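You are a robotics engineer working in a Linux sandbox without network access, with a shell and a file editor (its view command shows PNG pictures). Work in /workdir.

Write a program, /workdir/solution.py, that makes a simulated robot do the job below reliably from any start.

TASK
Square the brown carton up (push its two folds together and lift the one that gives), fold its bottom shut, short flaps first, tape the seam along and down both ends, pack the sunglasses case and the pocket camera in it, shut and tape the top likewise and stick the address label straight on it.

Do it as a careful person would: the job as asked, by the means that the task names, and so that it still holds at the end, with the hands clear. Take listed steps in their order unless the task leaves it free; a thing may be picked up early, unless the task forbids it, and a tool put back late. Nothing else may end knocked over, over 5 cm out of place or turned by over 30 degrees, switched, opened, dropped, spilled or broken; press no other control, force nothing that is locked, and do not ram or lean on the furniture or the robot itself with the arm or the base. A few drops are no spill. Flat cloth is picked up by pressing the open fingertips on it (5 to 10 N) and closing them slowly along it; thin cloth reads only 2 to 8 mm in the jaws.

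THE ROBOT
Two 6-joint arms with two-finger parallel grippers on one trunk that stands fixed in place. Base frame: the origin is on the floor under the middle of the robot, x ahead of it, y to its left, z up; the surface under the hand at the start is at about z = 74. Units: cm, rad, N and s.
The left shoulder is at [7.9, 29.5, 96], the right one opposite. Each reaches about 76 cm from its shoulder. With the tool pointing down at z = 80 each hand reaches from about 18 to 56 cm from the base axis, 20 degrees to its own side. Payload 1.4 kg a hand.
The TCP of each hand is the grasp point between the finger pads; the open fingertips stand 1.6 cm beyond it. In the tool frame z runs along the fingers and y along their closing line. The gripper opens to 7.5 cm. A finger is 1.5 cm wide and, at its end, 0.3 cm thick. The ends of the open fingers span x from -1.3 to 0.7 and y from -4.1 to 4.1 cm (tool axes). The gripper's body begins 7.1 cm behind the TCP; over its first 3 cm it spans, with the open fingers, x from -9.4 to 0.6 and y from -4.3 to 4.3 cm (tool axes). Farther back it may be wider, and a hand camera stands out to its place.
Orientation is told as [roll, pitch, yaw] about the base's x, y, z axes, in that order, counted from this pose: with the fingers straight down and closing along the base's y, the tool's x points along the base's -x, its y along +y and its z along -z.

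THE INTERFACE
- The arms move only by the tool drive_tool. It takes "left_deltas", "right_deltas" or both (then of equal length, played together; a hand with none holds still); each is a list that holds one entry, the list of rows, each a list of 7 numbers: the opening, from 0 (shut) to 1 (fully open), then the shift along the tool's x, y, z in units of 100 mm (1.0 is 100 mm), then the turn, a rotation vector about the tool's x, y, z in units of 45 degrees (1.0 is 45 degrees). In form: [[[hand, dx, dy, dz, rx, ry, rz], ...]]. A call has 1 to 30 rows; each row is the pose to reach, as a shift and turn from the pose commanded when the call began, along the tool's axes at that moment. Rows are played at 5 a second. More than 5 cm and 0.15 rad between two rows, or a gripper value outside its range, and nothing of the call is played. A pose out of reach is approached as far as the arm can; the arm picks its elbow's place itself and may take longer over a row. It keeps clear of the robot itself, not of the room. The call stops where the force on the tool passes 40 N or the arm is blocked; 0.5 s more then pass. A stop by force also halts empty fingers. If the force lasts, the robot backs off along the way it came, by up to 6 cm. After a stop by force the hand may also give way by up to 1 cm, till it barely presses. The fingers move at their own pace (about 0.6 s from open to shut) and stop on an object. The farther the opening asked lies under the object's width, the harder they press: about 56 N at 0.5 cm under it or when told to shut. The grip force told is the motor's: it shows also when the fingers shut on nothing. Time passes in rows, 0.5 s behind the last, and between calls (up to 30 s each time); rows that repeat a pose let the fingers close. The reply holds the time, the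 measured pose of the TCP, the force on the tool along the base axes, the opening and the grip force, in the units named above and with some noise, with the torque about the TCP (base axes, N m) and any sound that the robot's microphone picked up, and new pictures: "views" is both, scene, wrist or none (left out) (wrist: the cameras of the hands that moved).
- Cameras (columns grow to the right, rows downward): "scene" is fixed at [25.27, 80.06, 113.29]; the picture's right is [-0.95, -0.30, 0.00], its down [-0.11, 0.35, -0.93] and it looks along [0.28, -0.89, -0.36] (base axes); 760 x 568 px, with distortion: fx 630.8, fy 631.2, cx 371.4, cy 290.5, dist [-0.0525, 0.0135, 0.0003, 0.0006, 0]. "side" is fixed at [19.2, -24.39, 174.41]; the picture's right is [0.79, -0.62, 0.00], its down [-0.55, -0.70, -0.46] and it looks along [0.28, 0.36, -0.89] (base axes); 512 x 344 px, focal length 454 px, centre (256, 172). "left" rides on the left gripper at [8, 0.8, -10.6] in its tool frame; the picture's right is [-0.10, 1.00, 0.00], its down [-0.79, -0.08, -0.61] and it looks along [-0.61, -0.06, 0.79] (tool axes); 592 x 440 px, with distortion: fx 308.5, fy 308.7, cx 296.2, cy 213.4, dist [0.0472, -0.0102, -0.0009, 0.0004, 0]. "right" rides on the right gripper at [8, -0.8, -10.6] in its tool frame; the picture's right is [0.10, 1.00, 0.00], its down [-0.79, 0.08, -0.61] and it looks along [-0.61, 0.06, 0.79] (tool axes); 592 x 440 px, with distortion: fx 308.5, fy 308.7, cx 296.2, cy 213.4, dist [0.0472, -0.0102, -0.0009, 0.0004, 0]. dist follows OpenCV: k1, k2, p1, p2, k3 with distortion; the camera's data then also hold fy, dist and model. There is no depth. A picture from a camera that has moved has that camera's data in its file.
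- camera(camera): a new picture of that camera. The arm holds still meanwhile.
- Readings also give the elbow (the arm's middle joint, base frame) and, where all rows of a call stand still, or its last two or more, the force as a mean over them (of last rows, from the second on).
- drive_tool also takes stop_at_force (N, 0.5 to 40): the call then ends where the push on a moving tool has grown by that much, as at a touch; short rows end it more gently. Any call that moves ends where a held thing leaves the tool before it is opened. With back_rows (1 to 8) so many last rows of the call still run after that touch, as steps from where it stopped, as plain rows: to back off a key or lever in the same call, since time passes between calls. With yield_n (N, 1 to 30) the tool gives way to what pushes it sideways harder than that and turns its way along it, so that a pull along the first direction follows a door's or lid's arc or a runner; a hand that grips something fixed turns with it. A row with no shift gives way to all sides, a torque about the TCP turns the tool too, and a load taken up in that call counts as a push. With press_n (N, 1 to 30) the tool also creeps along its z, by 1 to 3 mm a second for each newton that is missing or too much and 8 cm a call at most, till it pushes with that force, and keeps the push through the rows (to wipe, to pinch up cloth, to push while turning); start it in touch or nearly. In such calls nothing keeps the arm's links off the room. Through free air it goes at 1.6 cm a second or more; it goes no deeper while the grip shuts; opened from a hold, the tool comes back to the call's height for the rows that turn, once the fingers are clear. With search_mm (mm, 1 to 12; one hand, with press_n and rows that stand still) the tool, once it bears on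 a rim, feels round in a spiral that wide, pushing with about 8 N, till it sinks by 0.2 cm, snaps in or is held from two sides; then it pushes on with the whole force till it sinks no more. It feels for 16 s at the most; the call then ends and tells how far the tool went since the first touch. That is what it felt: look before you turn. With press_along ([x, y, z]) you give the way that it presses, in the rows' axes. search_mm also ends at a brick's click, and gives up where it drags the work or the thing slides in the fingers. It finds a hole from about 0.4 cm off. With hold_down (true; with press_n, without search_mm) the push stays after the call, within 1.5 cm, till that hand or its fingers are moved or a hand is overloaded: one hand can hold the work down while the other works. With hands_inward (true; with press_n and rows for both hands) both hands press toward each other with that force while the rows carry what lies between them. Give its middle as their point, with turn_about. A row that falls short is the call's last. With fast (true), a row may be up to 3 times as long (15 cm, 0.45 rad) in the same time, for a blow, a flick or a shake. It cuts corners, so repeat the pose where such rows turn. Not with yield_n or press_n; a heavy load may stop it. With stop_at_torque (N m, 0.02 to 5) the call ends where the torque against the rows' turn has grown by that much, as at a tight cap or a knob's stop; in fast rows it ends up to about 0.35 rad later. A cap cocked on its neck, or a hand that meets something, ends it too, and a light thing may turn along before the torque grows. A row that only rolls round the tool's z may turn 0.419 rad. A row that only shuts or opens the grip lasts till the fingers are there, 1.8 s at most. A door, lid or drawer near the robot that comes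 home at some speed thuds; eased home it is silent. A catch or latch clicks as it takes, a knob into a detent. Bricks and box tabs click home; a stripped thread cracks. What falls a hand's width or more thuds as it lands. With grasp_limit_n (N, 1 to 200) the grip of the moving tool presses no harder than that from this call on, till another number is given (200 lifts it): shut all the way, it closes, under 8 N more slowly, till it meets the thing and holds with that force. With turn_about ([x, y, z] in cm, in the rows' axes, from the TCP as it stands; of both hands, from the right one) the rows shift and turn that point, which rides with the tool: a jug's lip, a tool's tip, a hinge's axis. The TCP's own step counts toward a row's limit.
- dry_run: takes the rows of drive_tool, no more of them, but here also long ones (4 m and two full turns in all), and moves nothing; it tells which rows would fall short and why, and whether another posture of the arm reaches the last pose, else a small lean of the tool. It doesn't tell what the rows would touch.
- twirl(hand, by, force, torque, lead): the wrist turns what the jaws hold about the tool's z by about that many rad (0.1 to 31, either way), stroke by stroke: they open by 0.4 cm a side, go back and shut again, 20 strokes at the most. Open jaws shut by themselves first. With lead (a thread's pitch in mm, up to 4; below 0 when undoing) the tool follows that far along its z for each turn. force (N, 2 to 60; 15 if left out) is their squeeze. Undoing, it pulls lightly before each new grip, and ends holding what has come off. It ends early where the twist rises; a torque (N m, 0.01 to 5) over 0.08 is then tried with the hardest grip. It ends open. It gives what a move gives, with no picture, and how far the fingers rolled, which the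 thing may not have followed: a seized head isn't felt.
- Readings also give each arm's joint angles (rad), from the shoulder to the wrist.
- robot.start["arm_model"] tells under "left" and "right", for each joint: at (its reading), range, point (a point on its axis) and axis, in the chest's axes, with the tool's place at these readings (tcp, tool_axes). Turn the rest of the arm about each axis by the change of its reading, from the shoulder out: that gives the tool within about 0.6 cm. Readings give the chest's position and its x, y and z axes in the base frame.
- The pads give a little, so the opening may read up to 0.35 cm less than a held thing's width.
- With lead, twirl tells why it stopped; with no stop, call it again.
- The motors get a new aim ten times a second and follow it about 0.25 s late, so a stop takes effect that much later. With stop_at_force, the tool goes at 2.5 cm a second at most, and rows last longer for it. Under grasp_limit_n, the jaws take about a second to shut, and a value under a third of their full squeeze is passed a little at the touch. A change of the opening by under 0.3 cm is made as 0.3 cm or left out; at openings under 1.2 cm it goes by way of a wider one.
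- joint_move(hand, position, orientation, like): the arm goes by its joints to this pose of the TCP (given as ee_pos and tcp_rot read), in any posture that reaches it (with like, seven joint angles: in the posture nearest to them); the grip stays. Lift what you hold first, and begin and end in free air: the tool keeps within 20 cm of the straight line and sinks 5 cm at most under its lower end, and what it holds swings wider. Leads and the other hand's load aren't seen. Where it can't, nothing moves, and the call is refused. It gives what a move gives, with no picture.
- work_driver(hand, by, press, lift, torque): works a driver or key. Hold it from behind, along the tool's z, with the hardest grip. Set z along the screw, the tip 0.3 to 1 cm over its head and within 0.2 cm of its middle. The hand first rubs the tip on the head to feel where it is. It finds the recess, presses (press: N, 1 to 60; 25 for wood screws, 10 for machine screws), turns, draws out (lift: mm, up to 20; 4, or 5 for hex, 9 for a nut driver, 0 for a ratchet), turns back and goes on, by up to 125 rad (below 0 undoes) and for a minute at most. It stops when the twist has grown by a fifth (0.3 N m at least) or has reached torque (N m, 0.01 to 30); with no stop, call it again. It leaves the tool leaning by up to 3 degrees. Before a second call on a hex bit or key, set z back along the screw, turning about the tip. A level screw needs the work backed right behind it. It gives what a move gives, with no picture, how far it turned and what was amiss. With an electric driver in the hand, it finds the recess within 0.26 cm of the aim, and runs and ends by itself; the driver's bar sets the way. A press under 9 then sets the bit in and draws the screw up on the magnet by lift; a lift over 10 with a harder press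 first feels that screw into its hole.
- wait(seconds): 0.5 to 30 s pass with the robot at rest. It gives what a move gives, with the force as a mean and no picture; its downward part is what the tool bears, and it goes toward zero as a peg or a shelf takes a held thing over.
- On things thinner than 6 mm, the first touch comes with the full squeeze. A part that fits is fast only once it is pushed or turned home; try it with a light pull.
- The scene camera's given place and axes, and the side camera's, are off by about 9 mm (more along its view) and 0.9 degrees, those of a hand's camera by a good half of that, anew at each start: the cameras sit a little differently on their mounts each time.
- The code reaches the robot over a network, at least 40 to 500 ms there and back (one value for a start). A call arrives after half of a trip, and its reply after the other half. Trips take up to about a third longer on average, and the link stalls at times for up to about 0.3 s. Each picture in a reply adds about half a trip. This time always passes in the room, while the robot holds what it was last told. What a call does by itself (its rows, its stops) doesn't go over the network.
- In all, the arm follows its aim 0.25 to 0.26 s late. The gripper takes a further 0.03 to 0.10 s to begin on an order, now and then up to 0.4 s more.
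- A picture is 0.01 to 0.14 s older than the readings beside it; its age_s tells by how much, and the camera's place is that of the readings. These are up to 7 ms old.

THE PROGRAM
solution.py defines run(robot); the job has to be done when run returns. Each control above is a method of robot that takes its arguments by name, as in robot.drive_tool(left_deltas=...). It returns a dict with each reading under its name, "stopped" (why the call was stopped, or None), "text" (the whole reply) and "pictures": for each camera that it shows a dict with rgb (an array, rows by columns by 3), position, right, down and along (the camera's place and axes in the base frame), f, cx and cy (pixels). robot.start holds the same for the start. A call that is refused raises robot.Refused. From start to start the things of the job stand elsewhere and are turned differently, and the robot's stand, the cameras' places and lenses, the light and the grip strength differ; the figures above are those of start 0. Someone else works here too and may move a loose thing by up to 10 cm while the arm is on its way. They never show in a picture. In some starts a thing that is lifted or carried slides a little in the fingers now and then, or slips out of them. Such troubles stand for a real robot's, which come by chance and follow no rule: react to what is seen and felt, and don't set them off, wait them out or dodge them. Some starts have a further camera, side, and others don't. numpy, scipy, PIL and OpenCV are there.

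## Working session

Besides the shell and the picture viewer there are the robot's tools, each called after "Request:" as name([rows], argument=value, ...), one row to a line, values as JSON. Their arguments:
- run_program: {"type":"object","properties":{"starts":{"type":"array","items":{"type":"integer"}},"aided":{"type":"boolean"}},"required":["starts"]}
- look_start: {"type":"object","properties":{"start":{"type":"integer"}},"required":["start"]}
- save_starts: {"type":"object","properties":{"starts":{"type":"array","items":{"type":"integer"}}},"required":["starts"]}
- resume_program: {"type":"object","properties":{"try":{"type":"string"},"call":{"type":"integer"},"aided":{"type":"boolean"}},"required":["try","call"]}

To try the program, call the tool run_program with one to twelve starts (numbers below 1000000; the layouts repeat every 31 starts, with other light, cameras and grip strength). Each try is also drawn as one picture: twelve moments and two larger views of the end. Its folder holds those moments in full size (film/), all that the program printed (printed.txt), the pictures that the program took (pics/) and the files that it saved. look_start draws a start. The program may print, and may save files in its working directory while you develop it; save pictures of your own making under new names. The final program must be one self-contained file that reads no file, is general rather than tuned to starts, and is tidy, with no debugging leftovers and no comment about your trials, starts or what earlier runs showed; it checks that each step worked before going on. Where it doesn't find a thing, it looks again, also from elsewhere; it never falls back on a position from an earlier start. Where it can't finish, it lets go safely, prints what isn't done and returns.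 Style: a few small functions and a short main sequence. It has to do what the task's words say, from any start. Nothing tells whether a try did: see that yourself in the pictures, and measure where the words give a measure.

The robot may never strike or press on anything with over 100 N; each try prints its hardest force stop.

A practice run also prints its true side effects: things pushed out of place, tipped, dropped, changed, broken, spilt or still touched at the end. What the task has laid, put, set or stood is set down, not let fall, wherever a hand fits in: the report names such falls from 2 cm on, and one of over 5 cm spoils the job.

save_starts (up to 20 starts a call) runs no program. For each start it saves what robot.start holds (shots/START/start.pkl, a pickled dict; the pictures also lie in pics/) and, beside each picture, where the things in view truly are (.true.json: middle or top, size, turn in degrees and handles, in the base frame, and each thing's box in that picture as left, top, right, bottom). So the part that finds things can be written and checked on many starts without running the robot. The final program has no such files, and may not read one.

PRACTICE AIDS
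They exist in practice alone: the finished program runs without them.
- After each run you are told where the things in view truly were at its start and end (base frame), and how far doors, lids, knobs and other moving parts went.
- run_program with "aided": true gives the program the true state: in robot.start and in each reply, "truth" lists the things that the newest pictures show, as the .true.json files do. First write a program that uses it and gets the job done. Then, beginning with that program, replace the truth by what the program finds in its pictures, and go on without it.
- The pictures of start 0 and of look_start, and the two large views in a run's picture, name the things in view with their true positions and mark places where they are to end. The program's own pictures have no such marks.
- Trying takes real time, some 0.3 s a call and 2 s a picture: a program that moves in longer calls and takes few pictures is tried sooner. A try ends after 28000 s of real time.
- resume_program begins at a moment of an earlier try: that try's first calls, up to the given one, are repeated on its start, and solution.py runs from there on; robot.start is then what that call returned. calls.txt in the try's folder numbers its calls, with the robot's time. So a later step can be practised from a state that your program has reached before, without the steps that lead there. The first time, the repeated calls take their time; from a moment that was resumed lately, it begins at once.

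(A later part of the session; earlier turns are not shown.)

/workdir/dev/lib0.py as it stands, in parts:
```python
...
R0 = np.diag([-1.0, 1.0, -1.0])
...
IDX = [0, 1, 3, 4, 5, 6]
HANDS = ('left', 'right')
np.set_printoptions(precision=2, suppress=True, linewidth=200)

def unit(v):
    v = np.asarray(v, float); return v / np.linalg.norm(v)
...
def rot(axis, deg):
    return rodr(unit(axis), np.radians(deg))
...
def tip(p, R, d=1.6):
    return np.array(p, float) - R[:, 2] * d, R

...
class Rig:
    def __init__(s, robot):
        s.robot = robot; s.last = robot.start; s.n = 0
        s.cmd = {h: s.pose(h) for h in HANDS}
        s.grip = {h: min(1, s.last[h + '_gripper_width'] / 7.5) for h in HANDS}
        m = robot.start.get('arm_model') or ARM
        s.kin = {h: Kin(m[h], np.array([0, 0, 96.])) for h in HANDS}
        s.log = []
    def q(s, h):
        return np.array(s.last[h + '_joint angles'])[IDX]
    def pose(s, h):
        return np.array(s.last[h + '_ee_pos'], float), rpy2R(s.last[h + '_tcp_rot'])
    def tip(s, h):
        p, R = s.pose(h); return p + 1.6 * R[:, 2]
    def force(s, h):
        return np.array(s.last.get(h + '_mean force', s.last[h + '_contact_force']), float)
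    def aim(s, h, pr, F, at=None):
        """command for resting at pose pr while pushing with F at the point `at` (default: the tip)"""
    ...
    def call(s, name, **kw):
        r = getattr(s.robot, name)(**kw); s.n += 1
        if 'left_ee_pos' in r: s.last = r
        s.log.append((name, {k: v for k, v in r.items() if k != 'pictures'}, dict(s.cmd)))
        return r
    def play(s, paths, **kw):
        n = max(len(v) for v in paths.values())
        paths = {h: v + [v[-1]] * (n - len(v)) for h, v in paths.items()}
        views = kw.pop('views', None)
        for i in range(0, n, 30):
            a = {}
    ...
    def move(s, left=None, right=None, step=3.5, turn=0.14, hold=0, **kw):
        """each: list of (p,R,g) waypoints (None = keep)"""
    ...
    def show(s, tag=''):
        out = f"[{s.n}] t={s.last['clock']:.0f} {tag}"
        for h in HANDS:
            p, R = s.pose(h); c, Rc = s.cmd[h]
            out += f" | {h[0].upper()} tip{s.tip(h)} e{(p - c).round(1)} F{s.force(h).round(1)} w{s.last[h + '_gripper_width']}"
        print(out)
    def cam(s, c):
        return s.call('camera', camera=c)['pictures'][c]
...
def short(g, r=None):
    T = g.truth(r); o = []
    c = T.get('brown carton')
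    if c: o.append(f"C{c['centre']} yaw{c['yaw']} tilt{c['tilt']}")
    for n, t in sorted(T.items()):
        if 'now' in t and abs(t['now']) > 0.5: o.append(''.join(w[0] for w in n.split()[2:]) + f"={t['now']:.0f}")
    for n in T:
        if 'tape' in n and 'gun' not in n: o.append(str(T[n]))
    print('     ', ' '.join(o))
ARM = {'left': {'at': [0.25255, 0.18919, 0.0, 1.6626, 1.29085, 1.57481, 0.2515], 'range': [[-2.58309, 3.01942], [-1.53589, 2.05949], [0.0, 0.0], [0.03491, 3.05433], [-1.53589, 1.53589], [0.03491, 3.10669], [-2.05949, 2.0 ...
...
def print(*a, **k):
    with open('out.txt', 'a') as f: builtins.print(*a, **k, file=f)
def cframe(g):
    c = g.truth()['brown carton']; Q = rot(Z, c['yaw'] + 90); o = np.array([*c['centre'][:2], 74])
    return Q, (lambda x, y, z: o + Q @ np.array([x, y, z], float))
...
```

Request:
run_program(starts=[15], aided=true)

```text
start 15: the program ran to its end; ended at 27 s after 14 calls; force stops 0; side effects: parcel is still touched; parcel back is still touched; picture: runs/013_start15/film.png
truly, at the start (base frame, cm): brown carton middle [42.8, 9.9, 74.2], turned -93.0 degrees; sunglasses case middle [49.8, -32.9, 77.1], turned -105.0 degrees; brown carton inside top [38.3, 10.2, 81.3], turned -93.0 degrees; pocket camera middle [41.8, -30.8, 76.9], turned -105.0 degrees; address label middle [61.2, -35.8, 82.7], turned -105.0 degrees; brown carton left bottom flap middle [34.7, 13.3, 74.8], turned to 0.0 degrees (shut 90.0, open 0.0); brown carton front bottom flap middle [34.1, 10.4, 74.2], turned to 0.0 degrees (shut 90.0, open 0.0); brown carton left wall middle [42.9, 12.9, 74.8], turned to 2.0 degrees (shut 90.0, open 0.0); brown carton back bottom flap middle [33.5, -3.6, 75.1], turned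 to 0.0 degrees (shut 90.0, open 0.0); brown carton back wall middle [42.1, -4.0, 75.1], turned to 178.0 degrees (shut 90.0, open 0.0); brown carton right bottom flap middle [33.7, -6.6, 74.4], turned to -0.0 degrees (shut 90.0, open 0.0); brown carton left top flap middle [51.2, 12.5, 74.8], turned to 0.0 degrees (shut 90.0, open 0.0); brown carton right wall middle [41.9, -7.1, 74.4], turned to 2.0 degrees (shut 90.0, open 0.0); brown carton front top flap middle [51.4, 9.5, 74.2], turned to 0.0 degrees (shut 90.0, open 0.0); brown carton back top flap middle [50.7, -4.5, 75.1], turned to 0.0 degrees (shut 90.0, open 0.0); blue tape gun middle [45.5, 31.2, 78.1], turned 4.0 degrees
truly, at the end (base frame, cm): brown carton middle [42.8, 9.8, 74.2], turned -93.0 degrees; sunglasses case middle [49.8, -32.9, 77.1], turned -105.0 degrees; brown carton inside top [38.4, 10.0, 81.4], turned -93.0 degrees; pocket camera middle [41.8, -30.8, 76.9], turned -105.0 degrees; address label middle [61.2, -35.8, 82.7], turned -105.0 degrees; brown carton left wall middle [43.0, 13.0, 76.1], turned to 12.4 degrees (shut 90.0, open 0.0); brown carton right wall middle [42.0, -7.1, 75.7], turned to 12.4 degrees (shut 90.0, open 0.0); brown carton back wall middle [42.1, -3.8, 77.6], turned to 167.6 degrees (shut 90.0, open 0.0); brown carton left top flap middle [51.2, 12.6, 76.1], turned to 0.0 degrees (shut 90.0, open 0.0); tape gun board middle [46.1, 31.2, 74.6], turned -86.0 degrees; brown carton left bottom flap middle [34.7, 13.4, 76.1], turned to 0.0 degrees (shut 90.0, open 0.0); brown carton right bottom flap middle [33.7, -6.6, 75.7], turned to -0.0 degrees (shut 90.0, open 0.0); blue tape gun middle [45.5, 31.2, 78.1], turned 4.0 degrees; brown carton front top flap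 middle [51.4, 9.4, 74.2], turned to 0.0 degrees (shut 90.0, open 0.0); brown carton back bottom flap middle [33.5, -3.4, 77.6], turned to 0.0 degrees (shut 90.0, open 0.0); brown carton front bottom flap middle [34.2, 10.2, 74.2], turned to 0.0 degrees (shut 90.0, open 0.0)
truly, parts that move: brown carton left bottom flap turns from 90 (shut) to 0 (open) degrees: 0 at the start, 0 to 0 on the way, 0 at the end; brown carton front bottom flap turns from 90 (shut) to 0 (open) degrees: 0 at the start, 0 to 0 on the way, 0 at the end; brown carton left wall turns from 90 (shut) to 0 (open) degrees: 2 at the start, 2 to 12.4 on the way, 12.4 at the end; brown carton back bottom flap turns from 90 (shut) to 0 (open) degrees: 0 at the start, 0 to 0 on the way, 0 at the end; brown carton back wall turns from 90 (shut) to 0 (open) degrees: 178 at the start, 167.6 to 178 on the way, 167.6 at the end; brown carton right bottom flap turns from 90 (shut) to 0 (open) degrees: -0 at the start, -0 to -0 on the way, -0 at the end; brown carton left top flap turns from 90 (shut) to 0 (open) degrees: 0 at the start, 0 to 0 on the way, 0 at the end; brown carton right wall turns from 90 (shut) to 0 (open) degrees: 2 at the start, 2 to 12.4 on the way, 12.4 at the end
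```

```bash
cd /workdir; cat > dev/o <<'EOF'
#!/bin/bash
d=$(ls -d /workdir/runs/* | tail -1); echo $d; cat $d/out.txt
EOF
chmod +x dev/o; dev/o | sed 's/ e\[[^]]*\]//g; s/ w0.0//g' | cut -c1-150 | paste -sd' ' | sed 's/ \[\([0-9]*\)\] t=/\n[\1] t=/g' | tr -s ' '
```

```text
/workdir/runs/013_start15
[2] t=6 | L tip[43.6 20.86 74.05] F[0. 0. 0.2] | R tip[ 41.66 -15.68 73.95] F[-0.2 -0.2 0.6]
[7] t=14 h0.45 z0=73.949919450343 | L tip[43.42 19.78 74.03] F[1.3 1.2 0.2] | R tip[ 41.33 -13.91 74.55] F[-0.8 -1.1 0.3]
[8] t=16 F4 | L tip[43.39 19.7 74.04] F[-1.6 3.2 1.4] | R tip[ 41.37 -13.78 74.54] F[ 0.9 -3.9 0.3] C[42.8, 9.9, 74.2] yaw-93.0 tilt0 bw=178 lw=2 rw=2
[9] t=18 F7 | L tip[43.38 19.6 74.07] F[-0.5 7.3 2.2] | R tip[ 41.43 -13.69 74.57] F[-0.8 -6.2 -0.8] C[42.8, 9.9, 74.2] yaw-93.0 tilt0 bw=178 lw=2 rw=2
[10] t=20 F7 | L tip[43.38 19.6 74.07] F[0.3 6. 1.5] | R tip[ 41.43 -13.66 75.64] F[ 0.1 -5.3 -1.1] C[42.8, 9.9, 74.5] yaw-93.0 tilt2 bw=178 lw=2 rw=2
[11] t=22 F10 | L tip[43.39 19.51 74.08] F[1.1 9.9 0.3] | R tip[ 41.47 -13.52 76.83] F[ 1.8 -8.9 -0.8] C[42.8, 9.9, 74.8] yaw-93.0 tilt4 bw=178 lw=2 rw=2
[12] t=24 F13 | L tip[43.4 19.4 74.08] F[-0.9 11. 0.1] | R tip[ 41.39 -13.4 76.91] F[ 0.7 -10.8 0.6] C[42.8, 9.8, 74.6] yaw-93.0 tilt3 bw=175 lw=5 rw=5
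[13] t=26 F16 | L tip[43.4 19.25 74.15] F[ 0.9 14.5 0. ] | R tip[ 41.39 -13.19 77.11] F[ -0.1 -13.9 1.4] C[42.8, 9.8, 74.2] yaw-93.0 tilt0 bw=168 lw=12 rw=12
```

```bash
cd /workdir
python3 - <<'EOF'
s=open('/workdir/dev/lib0.py').read()
s=s.replace("""        s.log = []
""","""        s.log = []
        if RESUME and robot.start['clock'] > 0:
            s.n = RESUME['n']; s.grip = RESUME['grip']
            s.cmd = {h: (np.array(c[0]), np.array(c[1])) for h, c in RESUME['cmd'].items()}
""")
s=s.replace("""        s.log.append((name, {k: v for k, v in r.items() if k != 'pictures'}, dict(s.cmd)))
""","""        s.log.append((name, {k: v for k, v in r.items() if k != 'pictures'}, dict(s.cmd)))
        if r.get('stopped') or 'out of reach' in r['text']:
            for h in HANDS:
                if h + '_deltas' in kw: s.cmd[h] = s.pose(h)
        with open('state.txt', 'a') as f: f.write(repr({'n': s.n, 'grip': {h: float(v) for h, v in s.grip.items()}, 'cmd': {h: (c[0].tolist(), c[1].tolist()) for h, c in s.cmd.items()}}) + '\\n')
""")
s=s.replace("HANDS = ('left', 'right')","HANDS = ('left', 'right')\nRESUME = None")
s=s.replace("""out += f" | {h[0].upper()} tip{s.tip(h)} e{(p - c).round(1)} F{s.force(h).round(1)} w{s.last[h + '_gripper_width']}\"""","""out += f" | {h[0].upper()}{s.tip(h).round(1)} F{s.force(h).round(1)}" + (f" w{s.last[h + '_gripper_width']}" if s.last[h + '_gripper_width'] > 0.01 else '')""")
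s=s.replace("        print(out)\n","        print(' '.join(out.split()).replace('[ ', '['), short(s))\n")
s=s.replace("    print('     ', ' '.join(o))","    return ' '.join(o)").replace("if 'now' in t and abs(t['now']) > 0.5:","if 'now' in t and abs(t['now']) > 0.5 and n.split()[2:] not in (['back', 'wall'], ['right', 'wall']):")
open('/workdir/dev/lib0.py','w').write(s)
EOF
cat > dev/mk <<'EOF'
#!/usr/bin/env python3
# mk exp.py [run_prefix call]
import sys,glob
s=open('/workdir/dev/lib0.py').read()
if len(sys.argv)>2:
    d=sorted(glob.glob(f'/workdir/runs/{sys.argv[2]}*'))[-1]
    st=[l for l in open(d+'/state.txt') if eval(l)['n']==int(sys.argv[3])][0]
    s=s.replace('RESUME = None','RESUME = '+st.strip())
open('/workdir/solution.py','w').write(s+open('/workdir/dev/'+sys.argv[1]).read())
EOF
chmod +x dev/mk
cat > dev/e2.py <<'EOF'
def run(robot):
    g = Rig(robot)
    yl, yr = 10, -24; h = 0.5
    Q, W = cframe(g)
    RL = Q @ rot(X, -20) @ R0; RR = Q @ rot(X, 30) @ R0
    g.move(left=(*tip(W(0, yl + 1.0, 4), RL), 0), right=(*tip(W(0, yr - 1.5, 4), RR), 0), hold=2)
    g.move(left=tip(W(0, yl + 1.0, -0.3), RL), right=tip(W(0, yr - 1.5, -0.3), RR), hold=2, step=1); g.show()
    z0 = g.tip('right')[2]; zc = z0 + h - 74 + 0.2
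    for i in range(3):
        g.move(left=tip(W(0, yl + 1.0, 0.0), RL), right=tip(W(0, yr - 0.8, zc), RR), hold=2, step=1)
        zc += 0.7 * (z0 + h - g.tip('right')[2])
    g.move(left=tip(W(0, yl - 0.6, 0.0), RL), right=tip(W(0, yr + 0.6, zc), RR), hold=2, step=0.3); g.show(f'h{h} z0={z0}')
    pl, pr = g.tip('left'), g.tip('right')
    for F, dz in ((7, 0), (8, 2.5), (12, 2.5), (12, 2.5), (14, 2.5)):
        d = unit(pr + dz * Z - pl)
        g.move(left=g.aim('left', tip(pl, RL), F * d - 2 * Z), right=g.aim('right', tip(pr + dz * Z, RR), -F * d), hold=2, step=0.4); g.show(f'F{F}')
    for a, F in ((18, 12), (26, 9), (35, 7), (50, 5), (70, 3), (90, 3), (100, 2)):
        t = np.radians(a); p = pr + Q @ [0, 14 - 14 * np.cos(t), 14 * np.sin(t) - 0.5]
        d = unit(p - pl)
        g.move(left=g.aim('left', tip(pl, RL), F * d * [1, 1, 0] - 2 * Z), right=g.aim('right', tip(p, RR), -F * d), hold=2, step=0.6, views='scene' if a in (50, 90) else None); g.show(f'a{a}')
    for a, F in ((90, 1), (75, 0), (60, 0), (45, 0), (30, 0), (15, 0)):
        t = np.radians(a); p = pr + Q @ [0, 14 - 14 * np.cos(t), 14 * np.sin(t) - 0.5]
        d = unit(p - pl)
        g.move(left=g.aim('left', tip(pl, RL), F * d * [1, 1, 0] - 2 * Z), right=g.aim('right', tip(p, RR), -F * d), hold=2, step=1); g.show(f'a{a}')
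    g.call('wait', seconds=10); g.show()
EOF
dev/mk e2.py
```

```text
(no output)
```

Request:
run_program(starts=[15], aided=true)

```text
start 15: the program ran to its end; ended at 61 s after 25 calls; force stops 0; side effects: none; picture: runs/014_start15/film.png
truly, at the start (base frame, cm): brown carton middle [42.8, 9.9, 74.2], turned -93.0 degrees; sunglasses case middle [49.8, -32.9, 77.1], turned -105.0 degrees; brown carton inside top [38.3, 10.2, 81.3], turned -93.0 degrees; pocket camera middle [41.8, -30.8, 76.9], turned -105.0 degrees; address label middle [61.2, -35.8, 82.7], turned -105.0 degrees; brown carton left bottom flap middle [34.7, 13.3, 74.8], turned to 0.0 degrees (shut 90.0, open 0.0); brown carton front bottom flap middle [34.1, 10.4, 74.2], turned to 0.0 degrees (shut 90.0, open 0.0); brown carton left wall middle [42.9, 12.9, 74.8], turned to 2.0 degrees (shut 90.0, open 0.0); brown carton back bottom flap middle [33.5, -3.6, 75.1], turned to 0.0 degrees (shut 90.0, open 0.0); brown carton back wall middle [42.1, -4.0, 75.1], turned to 178.0 degrees (shut 90.0, open 0.0); brown carton right bottom flap middle [33.7, -6.6, 74.4], turned to -0.0 degrees (shut 90.0, open 0.0); brown carton left top flap middle [51.2, 12.5, 74.8], turned to 0.0 degrees (shut 90.0, open 0.0); brown carton right wall middle [41.9, -7.1, 74.4], turned to 2.0 degrees (shut 90.0, open 0.0); brown carton front top flap middle [51.4, 9.5, 74.2], turned to 0.0 degrees (shut 90.0, open 0.0); brown carton back top flap middle [50.7, -4.5, 75.1], turned to 0.0 degrees (shut 90.0, open 0.0); blue tape gun middle [45.5, 31.2, 78.1], turned 4.0 degrees
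truly, at the end (base frame, cm): brown carton middle [42.9, 9.9, 74.2], turned -94.0 degrees; sunglasses case middle [49.8, -32.9, 77.1], turned -105.0 degrees; brown carton inside top [38.5, 10.2, 81.3], turned -94.0 degrees; pocket camera middle [41.8, -30.8, 76.9], turned -105.0 degrees; address label middle [61.2, -35.8, 82.7], turned -105.0 degrees; brown carton left wall middle [43.3, 14.2, 78.5], turned to 34.6 degrees (shut 90.0, open 0.0); brown carton right wall middle [41.8, -6.0, 78.2], turned to 34.6 degrees (shut 90.0, open 0.0); tape gun board middle [46.1, 31.2, 74.6], turned -86.0 degrees; brown carton left bottom flap middle [35.0, 14.8, 78.5], turned to 0.0 degrees (shut 90.0, open 0.0); brown carton left top flap middle [51.5, 13.6, 78.4], turned to 1.4 degrees (shut 90.0, open 0.0); blue tape gun middle [45.5, 31.2, 78.1], turned 4.0 degrees; brown carton right bottom flap middle [33.6, -5.4, 78.2], turned to -0.0 degrees (shut 90.0, open 0.0); brown carton back wall middle [42.1, -1.6, 82.5], turned to 145.4 degrees (shut 90.0, open 0.0); brown carton front bottom flap middle [34.3, 10.5, 74.2], turned to 0.0 degrees (shut 90.0, open 0.0); brown carton front top flap middle [51.6, 9.3, 74.2], turned to -0.0 degrees (shut 90.0, open 0.0); brown carton back top flap middle [50.8, -2.2, 82.5], turned to 0.0 degrees (shut 90.0, open 0.0)
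truly, parts that move: brown carton left bottom flap turns from 90 (shut) to 0 (open) degrees: 0 at the start, 0 to 0 on the way, 0 at the end; brown carton front bottom flap turns from 90 (shut) to 0 (open) degrees: 0 at the start, 0 to 0 on the way, 0 at the end; brown carton left wall turns from 90 (shut) to 0 (open) degrees: 2 at the start, 2 to 102.6 on the way, 34.6 at the end; brown carton back bottom flap turns from 90 (shut) to 0 (open) degrees: 0 at the start, 0 to 0 on the way, 0 at the end; brown carton back wall turns from 90 (shut) to 0 (open) degrees: 178 at the start, 77.4 to 178 on the way, 145.4 at the end; brown carton right bottom flap turns from 90 (shut) to 0 (open) degrees: -0 at the start, -0 to -0 on the way, -0 at the end; brown carton left top flap turns from 90 (shut) to 0 (open) degrees: 0 at the start, 0 to 2.5 on the way, 1.4 at the end; brown carton right wall turns from 90 (shut) to 0 (open) degrees: 2 at the start, 2 to 102.6 on the way, 34.6 at the end
```

```bash
cd /workdir; dev/o
```

```text
/workdir/runs/014_start15
[2] t=6 | L[43.6 20.9 74. ] F[-0.2 0. 0.7] | R[41.7 -15.6 73.9] F[0.1 -0.2 0.8] C[42.8, 9.9, 74.2] yaw-93.0 tilt0 lw=2
[6] t=13 h0.5 z0=73.85993613141524 | L[43.5 19.8 74. ] F[0.2 1.9 2. ] | R[41.3 -13.9 74.5] F[-0.1 -1.3 -0. ] C[42.8, 9.9, 74.2] yaw-93.0 tilt0 lw=2
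[7] t=15 F7 | L[43.5 19.7 74. ] F[0.5 6.7 1. ] | R[41.4 -13.6 74.6] F[-0.4 -6. -0.4] C[42.8, 9.9, 74.2] yaw-93.0 tilt0 lw=2
[8] t=18 F8 | L[43.5 19.6 74.1] F[-0.1 6.5 -0.3] | R[41.5 -13.6 76.7] F[-0.2 -6.6 -0.8] C[42.8, 9.9, 74.8] yaw-93.0 tilt3 lw=2
[9] t=20 F12 | L[43.5 19.4 74.1] F[2.5 11.5 0.5] | R[41.5 -13.4 76.9] F[0.1 -10.4 0.5] C[42.8, 9.9, 74.9] yaw-93.0 tilt4 lw=2
[10] t=21 F12 | L[43.5 19.5 74.1] F[1.7 11.5 0.3] | R[41.5 -13.4 76.9] F[-0.5 -10.4 0.3] C[42.8, 9.9, 74.9] yaw-93.0 tilt4 lw=2
[11] t=23 F14 | L[43.4 19.4 74.1] F[1.2 13.1 0.5] | R[41.5 -13.3 77. ] F[-1.4 -11.3 -0.2] C[42.8, 9.9, 74.7] yaw-93.0 tilt3 lw=5
[12] t=25 a18 | L[43.5 19.5 74.1] F[-0.9 10.5 1.1] | R[41.4 -13.1 77.8] F[-0.6 -11. -0.3] C[42.8, 9.9, 74.2] yaw-93.0 tilt0 lw=14
[13] t=27 a26 | L[43.4 19.6 74.1] F[-0.4 7.2 1.3] | R[41.3 -12.9 79.5] F[-0.8 -9.8 -0.2] C[42.8, 9.9, 74.7] yaw-93.0 tilt3 lw=14
[14] t=28 a35 | L[43.5 19.6 74. ] F[-1.2 6.1 1.5] | R[41.3 -12.6 81.1] F[-0.8 -9.7 0.5] C[42.7, 9.9, 75.2] yaw-93.0 tilt6 lw=14
[15] t=31 a50 | L[43.5 19.8 74. ] F[1.7 4.7 1.4] | R[41.1 -9.8 83.7] F[-0. -6.1 1.3] C[42.7, 9.9, 74.2] yaw-94.0 tilt0 lw=43
[16] t=33 a70 | L[43.5 19.9 74. ] F[1. 3. 1.9] | R[41.8 -5.1 87.1] F[-1.2 -3.4 1.9] C[42.8, 9.8, 74.2] yaw-93.0 tilt0 lw=68
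[17] t=36 a90 | L[43.5 19.9 74. ] F[0.1 3.4 0.6] | R[42.2 -0.9 88.3] F[-3.2 -6.3 2.9] C[42.9, 9.7, 74.3] yaw-92.0 tilt1 ltf=2 lw=86
[18] t=38 a100 | L[43.6 20.3 74. ] F[-0.4 3.6 1.6] | R[41.9 1.3 88.2] F[-2.7 -5.6 3.2] C[42.7, 8.0, 74.4] yaw-93.0 tilt1 ltf=2 lw=103
[19] t=40 a90 | L[43.6 20.3 74. ] F[0.1 2.2 3.7] | R[42. 0.5 88.3] F[2.5 0.7 2. ] C[42.7, 8.0, 74.2] yaw-93.0 tilt0 ltf=1 lw=99
[20] t=42 a75 | L[43.6 20.4 74. ] F[1.5 1.9 4. ] | R[41.8 -3.2 88.2] F[1.6 0.1 2.8] C[42.7, 8.0, 74.2] yaw-93.0 tilt0 ltf=1 lw=84
[21] t=44 a60 | L[43.6 20.4 74. ] F[1.3 1.7 4.6] | R[41.5 -6.8 86.8] F[1. 0.2 1.2] C[42.9, 9.4, 74.2] yaw-94.0 tilt0 ltf=1 lw=62
[22] t=46 a45 | L[43.6 20.4 74. ] F[1. 1.4 4. ] | R[41.6 -9.7 84.2] F[0.1 0.4 1. ] C[43.0, 9.8, 74.2] yaw-94.0 tilt0 ltf=1 lw=48
[23] t=48 a30 | L[43.6 20.4 74. ] F[1.3 1.4 4. ] | R[41.5 -11.9 81.4] F[-0.3 -0. 0.8] C[42.9, 9.9, 74.2] yaw-94.0 tilt0 ltf=1 lw=35
[24] t=50 a15 | L[43.6 20.4 74. ] F[1.5 1.6 3.9] | R[41.5 -13.3 77.9] F[0.4 0.5 0.4] C[42.9, 9.9, 74.2] yaw-94.0 tilt0 ltf=1 lw=35
[25] t=61 | L[43.6 20.4 74. ] F[1.3 1.4 3.5] | R[41.5 -13.3 77.9] F[0.1 0.2 0.5] C[42.9, 9.9, 74.2] yaw-94.0 tilt0 ltf=1 lw=35
```

```bash
cd /workdir; ls dev runs; cat dev/lib0.py
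```

```text
dev:
e1.py
e2.py
e3.py
kin.py
lib0.py
mk
mont.py
o
reach.py
t1.py
t2.py
viz.py

runs:
003_start3
004_start3
005_start28
006_start18
007_start15
008_start15
009_start15
010_start15
011_start15
012_start15
013_start15
014_start15
import pickle, time
import numpy as np
import cv2
from scipy.spatial.transform import Rotation as Rot

R0 = np.diag([-1.0, 1.0, -1.0])
X, Y, Z = np.eye(3)
KP = np.array([80, 80, 80, 10, 10, 10.0])
IDX = [0, 1, 3, 4, 5, 6]
HANDS = ('left', 'right')
RESUME = None
np.set_printoptions(precision=2, suppress=True, linewidth=200)

def unit(v):
    v = np.asarray(v, float); return v / np.linalg.norm(v)
def rodr(a, t):
    K = np.array([[0, -a[2], a[1]], [a[2], 0, -a[0]], [-a[1], a[0], 0]]); return np.eye(3) + np.sin(t) * K + (1 - np.cos(t)) * K @ K
def rot(axis, deg):
    return rodr(unit(axis), np.radians(deg))
def rvec(R):
    return Rot.from_matrix(R).as_rotvec()
def frame(z, x=None, y=None):
    z = unit(z)
    if x is not None:
        x = unit(np.asarray(x, float) - z * np.dot(x, z)); y = np.cross(z, x)
    else:
        y = unit(np.asarray(y, float) - z * np.dot(y, z)); x = np.cross(y, z)
    return np.column_stack([x, y, z])
def rpy2R(r):
    return Rot.from_euler('xyz', r).as_matrix() @ R0
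def R2rpy(R):
    return Rot.from_matrix(R @ R0).as_euler('xyz')
def tip(p, R, d=1.6):
    return np.array(p, float) - R[:, 2] * d, R

class Kin:
    def __init__(s, m, chest):
        s.at = np.array(m['at'])[IDX]; s.lo, s.hi = np.array(m['range'])[IDX].T
        s.pt = np.array(m['point'])[IDX] + chest; s.ax = np.array([unit(m['axis'][i]) for i in IDX])
        s.tcp = np.array(m['tcp']) + chest; s.R = Rot.from_matrix(np.array(m['tool_axes']).T).as_matrix()
    def fk(s, q):
        R = np.eye(3); t = np.zeros(3); pts = []; ax = []
        for j in range(6):
            pts.append(R @ s.pt[j] + t); ax.append(R @ s.ax[j])
            Q = rodr(s.ax[j], q[j] - s.at[j]); t = R @ (s.pt[j] - Q @ s.pt[j]) + t; R = R @ Q
        return R @ s.tcp + t, R @ s.R, np.array(pts), np.array(ax)
    def ik(s, p, R, q=None, it=60):
        q = s.at.copy() if q is None else np.array(q, float)
        for k in range(it):
            P, RR, pts, ax = s.fk(q)
            e = np.r_[p - P, 20 * rvec(R @ RR.T)]
            if np.linalg.norm(e) < 0.01: break
            J = np.vstack([np.cross(ax, P - pts).T, 20 * ax.T])
            dq = np.linalg.solve(J.T @ J + np.eye(6), J.T @ e)
            q = np.clip(q + dq * min(1, 0.3 / np.abs(dq).max()), s.lo, s.hi)
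        return q, np.linalg.norm(e), np.minimum(q - s.lo, s.hi - q).min()

class Rig:
    def __init__(s, robot):
        s.robot = robot; s.last = robot.start; s.n = 0
        s.cmd = {h: s.pose(h) for h in HANDS}
        s.grip = {h: min(1, s.last[h + '_gripper_width'] / 7.5) for h in HANDS}
        m = robot.start.get('arm_model') or ARM
        s.kin = {h: Kin(m[h], np.array([0, 0, 96.])) for h in HANDS}
        s.log = []
        if RESUME and robot.start['clock'] > 0:
            s.n = RESUME['n']; s.grip = RESUME['grip']
            s.cmd = {h: (np.array(c[0]), np.array(c[1])) for h, c in RESUME['cmd'].items()}
    def q(s, h):
        return np.array(s.last[h + '_joint angles'])[IDX]
    def pose(s, h):
        return np.array(s.last[h + '_ee_pos'], float), rpy2R(s.last[h + '_tcp_rot'])
    def tip(s, h):
        p, R = s.pose(h); return p + 1.6 * R[:, 2]
    def force(s, h):
        return np.array(s.last.get(h + '_mean force', s.last[h + '_contact_force']), float)
    def aim(s, h, pr, F, at=None):
        """command for resting at pose pr while pushing with F at the point `at` (default: the tip)"""
        p, R = pr[:2]; k = s.kin[h]
        q, e, m = k.ik(p, R, s.q(h))
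        if e > 0.1: print('AIM unreachable', h, p, e)
        P, RR, pts, ax = k.fk(q)
        at = P + 1.6 * RR[:, 2] if at is None else at
        P2, R2 = k.fk(q + np.cross(ax, at - pts) @ np.array(F, float) / 100 / KP)[:2]
        return (P2, R2) + tuple(pr[2:])
    def call(s, name, **kw):
        r = getattr(s.robot, name)(**kw); s.n += 1
        if 'left_ee_pos' in r: s.last = r
        s.log.append((name, {k: v for k, v in r.items() if k != 'pictures'}, dict(s.cmd)))
        if r.get('stopped') or 'out of reach' in r['text']:
            for h in HANDS:
                if h + '_deltas' in kw: s.cmd[h] = s.pose(h)
        with open('state.txt', 'a') as f: f.write(repr({'n': s.n, 'grip': {h: float(v) for h, v in s.grip.items()}, 'cmd': {h: (c[0].tolist(), c[1].tolist()) for h, c in s.cmd.items()}}) + '\n')
        return r
    def play(s, paths, **kw):
        n = max(len(v) for v in paths.values())
        paths = {h: v + [v[-1]] * (n - len(v)) for h, v in paths.items()}
        views = kw.pop('views', None)
        for i in range(0, n, 30):
            a = {}
            for h, v in paths.items():
                p0, Rr = s.cmd[h]
                a[h + '_deltas'] = [[[float(g), *map(float, Rr.T @ (p - p0) / 10), *map(float, rvec(Rr.T @ R) / (np.pi / 4))] for p, R, g in v[i:i + 30]]]
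            if views and i + 30 >= n: a['views'] = views
            for h, v in paths.items():
                p, R, g = v[i:i + 30][-1]
                s.cmd[h] = (p, R); s.grip[h] = g
            r = s.call('drive_tool', **a, **kw)
            if r['stopped'] or 'out of reach' in r['text']:
                print('STOPPED', r['stopped'], [l for l in r['text'].split('\n') if 'out of reach' in l])
                for h in paths: s.cmd[h] = s.pose(h)
                break
        return r
    def move(s, left=None, right=None, step=3.5, turn=0.14, hold=0, **kw):
        """each: list of (p,R,g) waypoints (None = keep)"""
        W = {h: ([w] if isinstance(w, tuple) else w) for h, w in (('left', left), ('right', right)) if w is not None}
        m = max(len(w) for w in W.values())
        cur = {h: (*s.cmd[h], s.grip[h]) for h in W}; paths = {h: [] for h in W}
        for k in range(m):
            nxt = {}
            for h, w in W.items():
                t = tuple(w[min(k, len(w) - 1)]) + (None,) * 3
                nxt[h] = (cur[h][0] if t[0] is None else np.array(t[0], float), cur[h][1] if t[1] is None else t[1], cur[h][2] if t[2] is None else t[2])
            n = max(int(np.ceil(max(np.linalg.norm(nxt[h][0] - cur[h][0]) / step, np.linalg.norm(rvec(cur[h][1].T @ nxt[h][1])) / turn, 1) - 1e-6)) for h in W)
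            for h in W:
                rv = rvec(cur[h][1].T @ nxt[h][1])
                for i in range(1, n + 1):
                    f = i / n
                    paths[h].append((cur[h][0] + f * (nxt[h][0] - cur[h][0]), cur[h][1] @ Rot.from_rotvec(rv * f).as_matrix(), nxt[h][2]))
            cur = nxt
        for h in W: paths[h] += [paths[h][-1]] * hold
        return s.play(paths, **kw)
    def show(s, tag=''):
        out = f"[{s.n}] t={s.last['clock']:.0f} {tag}"
        for h in HANDS:
            p, R = s.pose(h); c, Rc = s.cmd[h]
            out += f" | {h[0].upper()}{s.tip(h).round(1)} F{s.force(h).round(1)}" + (f" w{s.last[h + '_gripper_width']}" if s.last[h + '_gripper_width'] > 0.01 else '')
        print(' '.join(out.split()).replace('[ ', '['), short(s))
    def cam(s, c):
        return s.call('camera', camera=c)['pictures'][c]
    def truth(s, r=None):
        return {t['name']: t for t in ((r or s.last).get('truth') or [])}
    def save(s):
        pickle.dump(s.log, open('log.pkl', 'wb'))

def look_pose(h, cam_pos, target, up=(0, 0, 1)):
    sg = 1 if h == 'left' else -1
    c = np.array([8, 0.8 * sg, -10.6]); al = unit([-0.40, -0.04 * sg, 0.92])
    A = frame(al, x=[1, 0, 0]); B = frame(np.array(target, float) - np.array(cam_pos, float), x=up)
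    R = B @ A.T
    return np.array(cam_pos, float) - R @ c, R

def short(g, r=None):
    T = g.truth(r); o = []
    c = T.get('brown carton')
    if c: o.append(f"C{c['centre']} yaw{c['yaw']} tilt{c['tilt']}")
    for n, t in sorted(T.items()):
        if 'now' in t and abs(t['now']) > 0.5 and n.split()[2:] not in (['back', 'wall'], ['right', 'wall']): o.append(''.join(w[0] for w in n.split()[2:]) + f"={t['now']:.0f}")
    for n in T:
        if 'tape' in n and 'gun' not in n: o.append(str(T[n]))
    return ' '.join(o)
ARM = {'left': {'at': [0.25255, 0.18919, 0.0, 1.6626, 1.29085, 1.57481, 0.2515], 'range': [[-2.58309, 3.01942], [-1.53589, 2.05949], [0.0, 0.0], [0.03491, 3.05433], [-1.53589, 1.53589], [0.03491, 3.10669], [-2.05949, 2.05949]], 'point': [[6.0, 30.0, -4.09], [7.94, 29.5, 0.0], [7.94, 29.5, 0.0], [12.74, 28.26, 25.93], [37.15, 21.96, 24.9], [40.96, 20.97, 17.5], [37.14, 21.98, 13.97]], 'axis': [[0.0, 0.0, -1.0], [0.2499, 0.9683, 0.0], [0.0, 0.0, 0.0], [0.2499, 0.9683, 0.0], [0.2499, 0.9683, 0.0], [0.9683, -0.2499, -0.001], [-0.0001, -0.0041, 1.0]], 'slides': [False, False, False, False, False, False, False], 'tcp': [32.74, 22.03, 0.87], 'tool_axes': [[-1.0, 0.0012, -0.0001], [0.0012, 1.0, 0.0041], [0.0001, 0.0041, -1.0]]}, 'right': {'at': [-0.44052, 0.09425, 0.0, 1.77605, 1.26309, 1.58266, -0.43895], 'range': [[-2.58309, 3.01942], [-1.53589, 2.05949], [0.0, 0.0], [0.03491, 3.05433], [-1.53589, 1.53589], [0.03491, 3.10669], [-2.05949, 2.05949]], 'point': [[6.0, -30.0, -4.09], [7.81, -30.85, 0.0], [7.81, -30.85, 0.0], [10.06, -31.91, 26.28], [32.83, -42.65, 24.79], [36.46, -44.36, 17.42], [32.9, -42.72, 13.86]], 'axis': [[0.0, 0.0, 1.0], [0.4264, 0.9046, 0.0], [0.0, 0.0, 0.0], [0.4264, 0.9046, 0.0], [0.4264, 0.9046, 0.0], [-0.9045, 0.4264, -0.0081], [0.0022,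 -0.0142, -0.9999]], 'slides': [False, False, False, False, False, False, False], 'tcp': [28.52, -42.9, 0.75], 'tool_axes': [[-1.0, 0.0015, -0.0023], [0.0015, 0.9999, -0.0142], [0.0022, -0.0142, -0.9999]]}}
import builtins
def print(*a, **k):
    with open('out.txt', 'a') as f: builtins.print(*a, **k, file=f)
def cframe(g):
    c = g.truth()['brown carton']; Q = rot(Z, c['yaw'] + 90); o = np.array([*c['centre'][:2], 74])
    return Q, (lambda x, y, z: o + Q @ np.array([x, y, z], float))
def theta(g): return g.truth()['brown carton left wall']['now']
```

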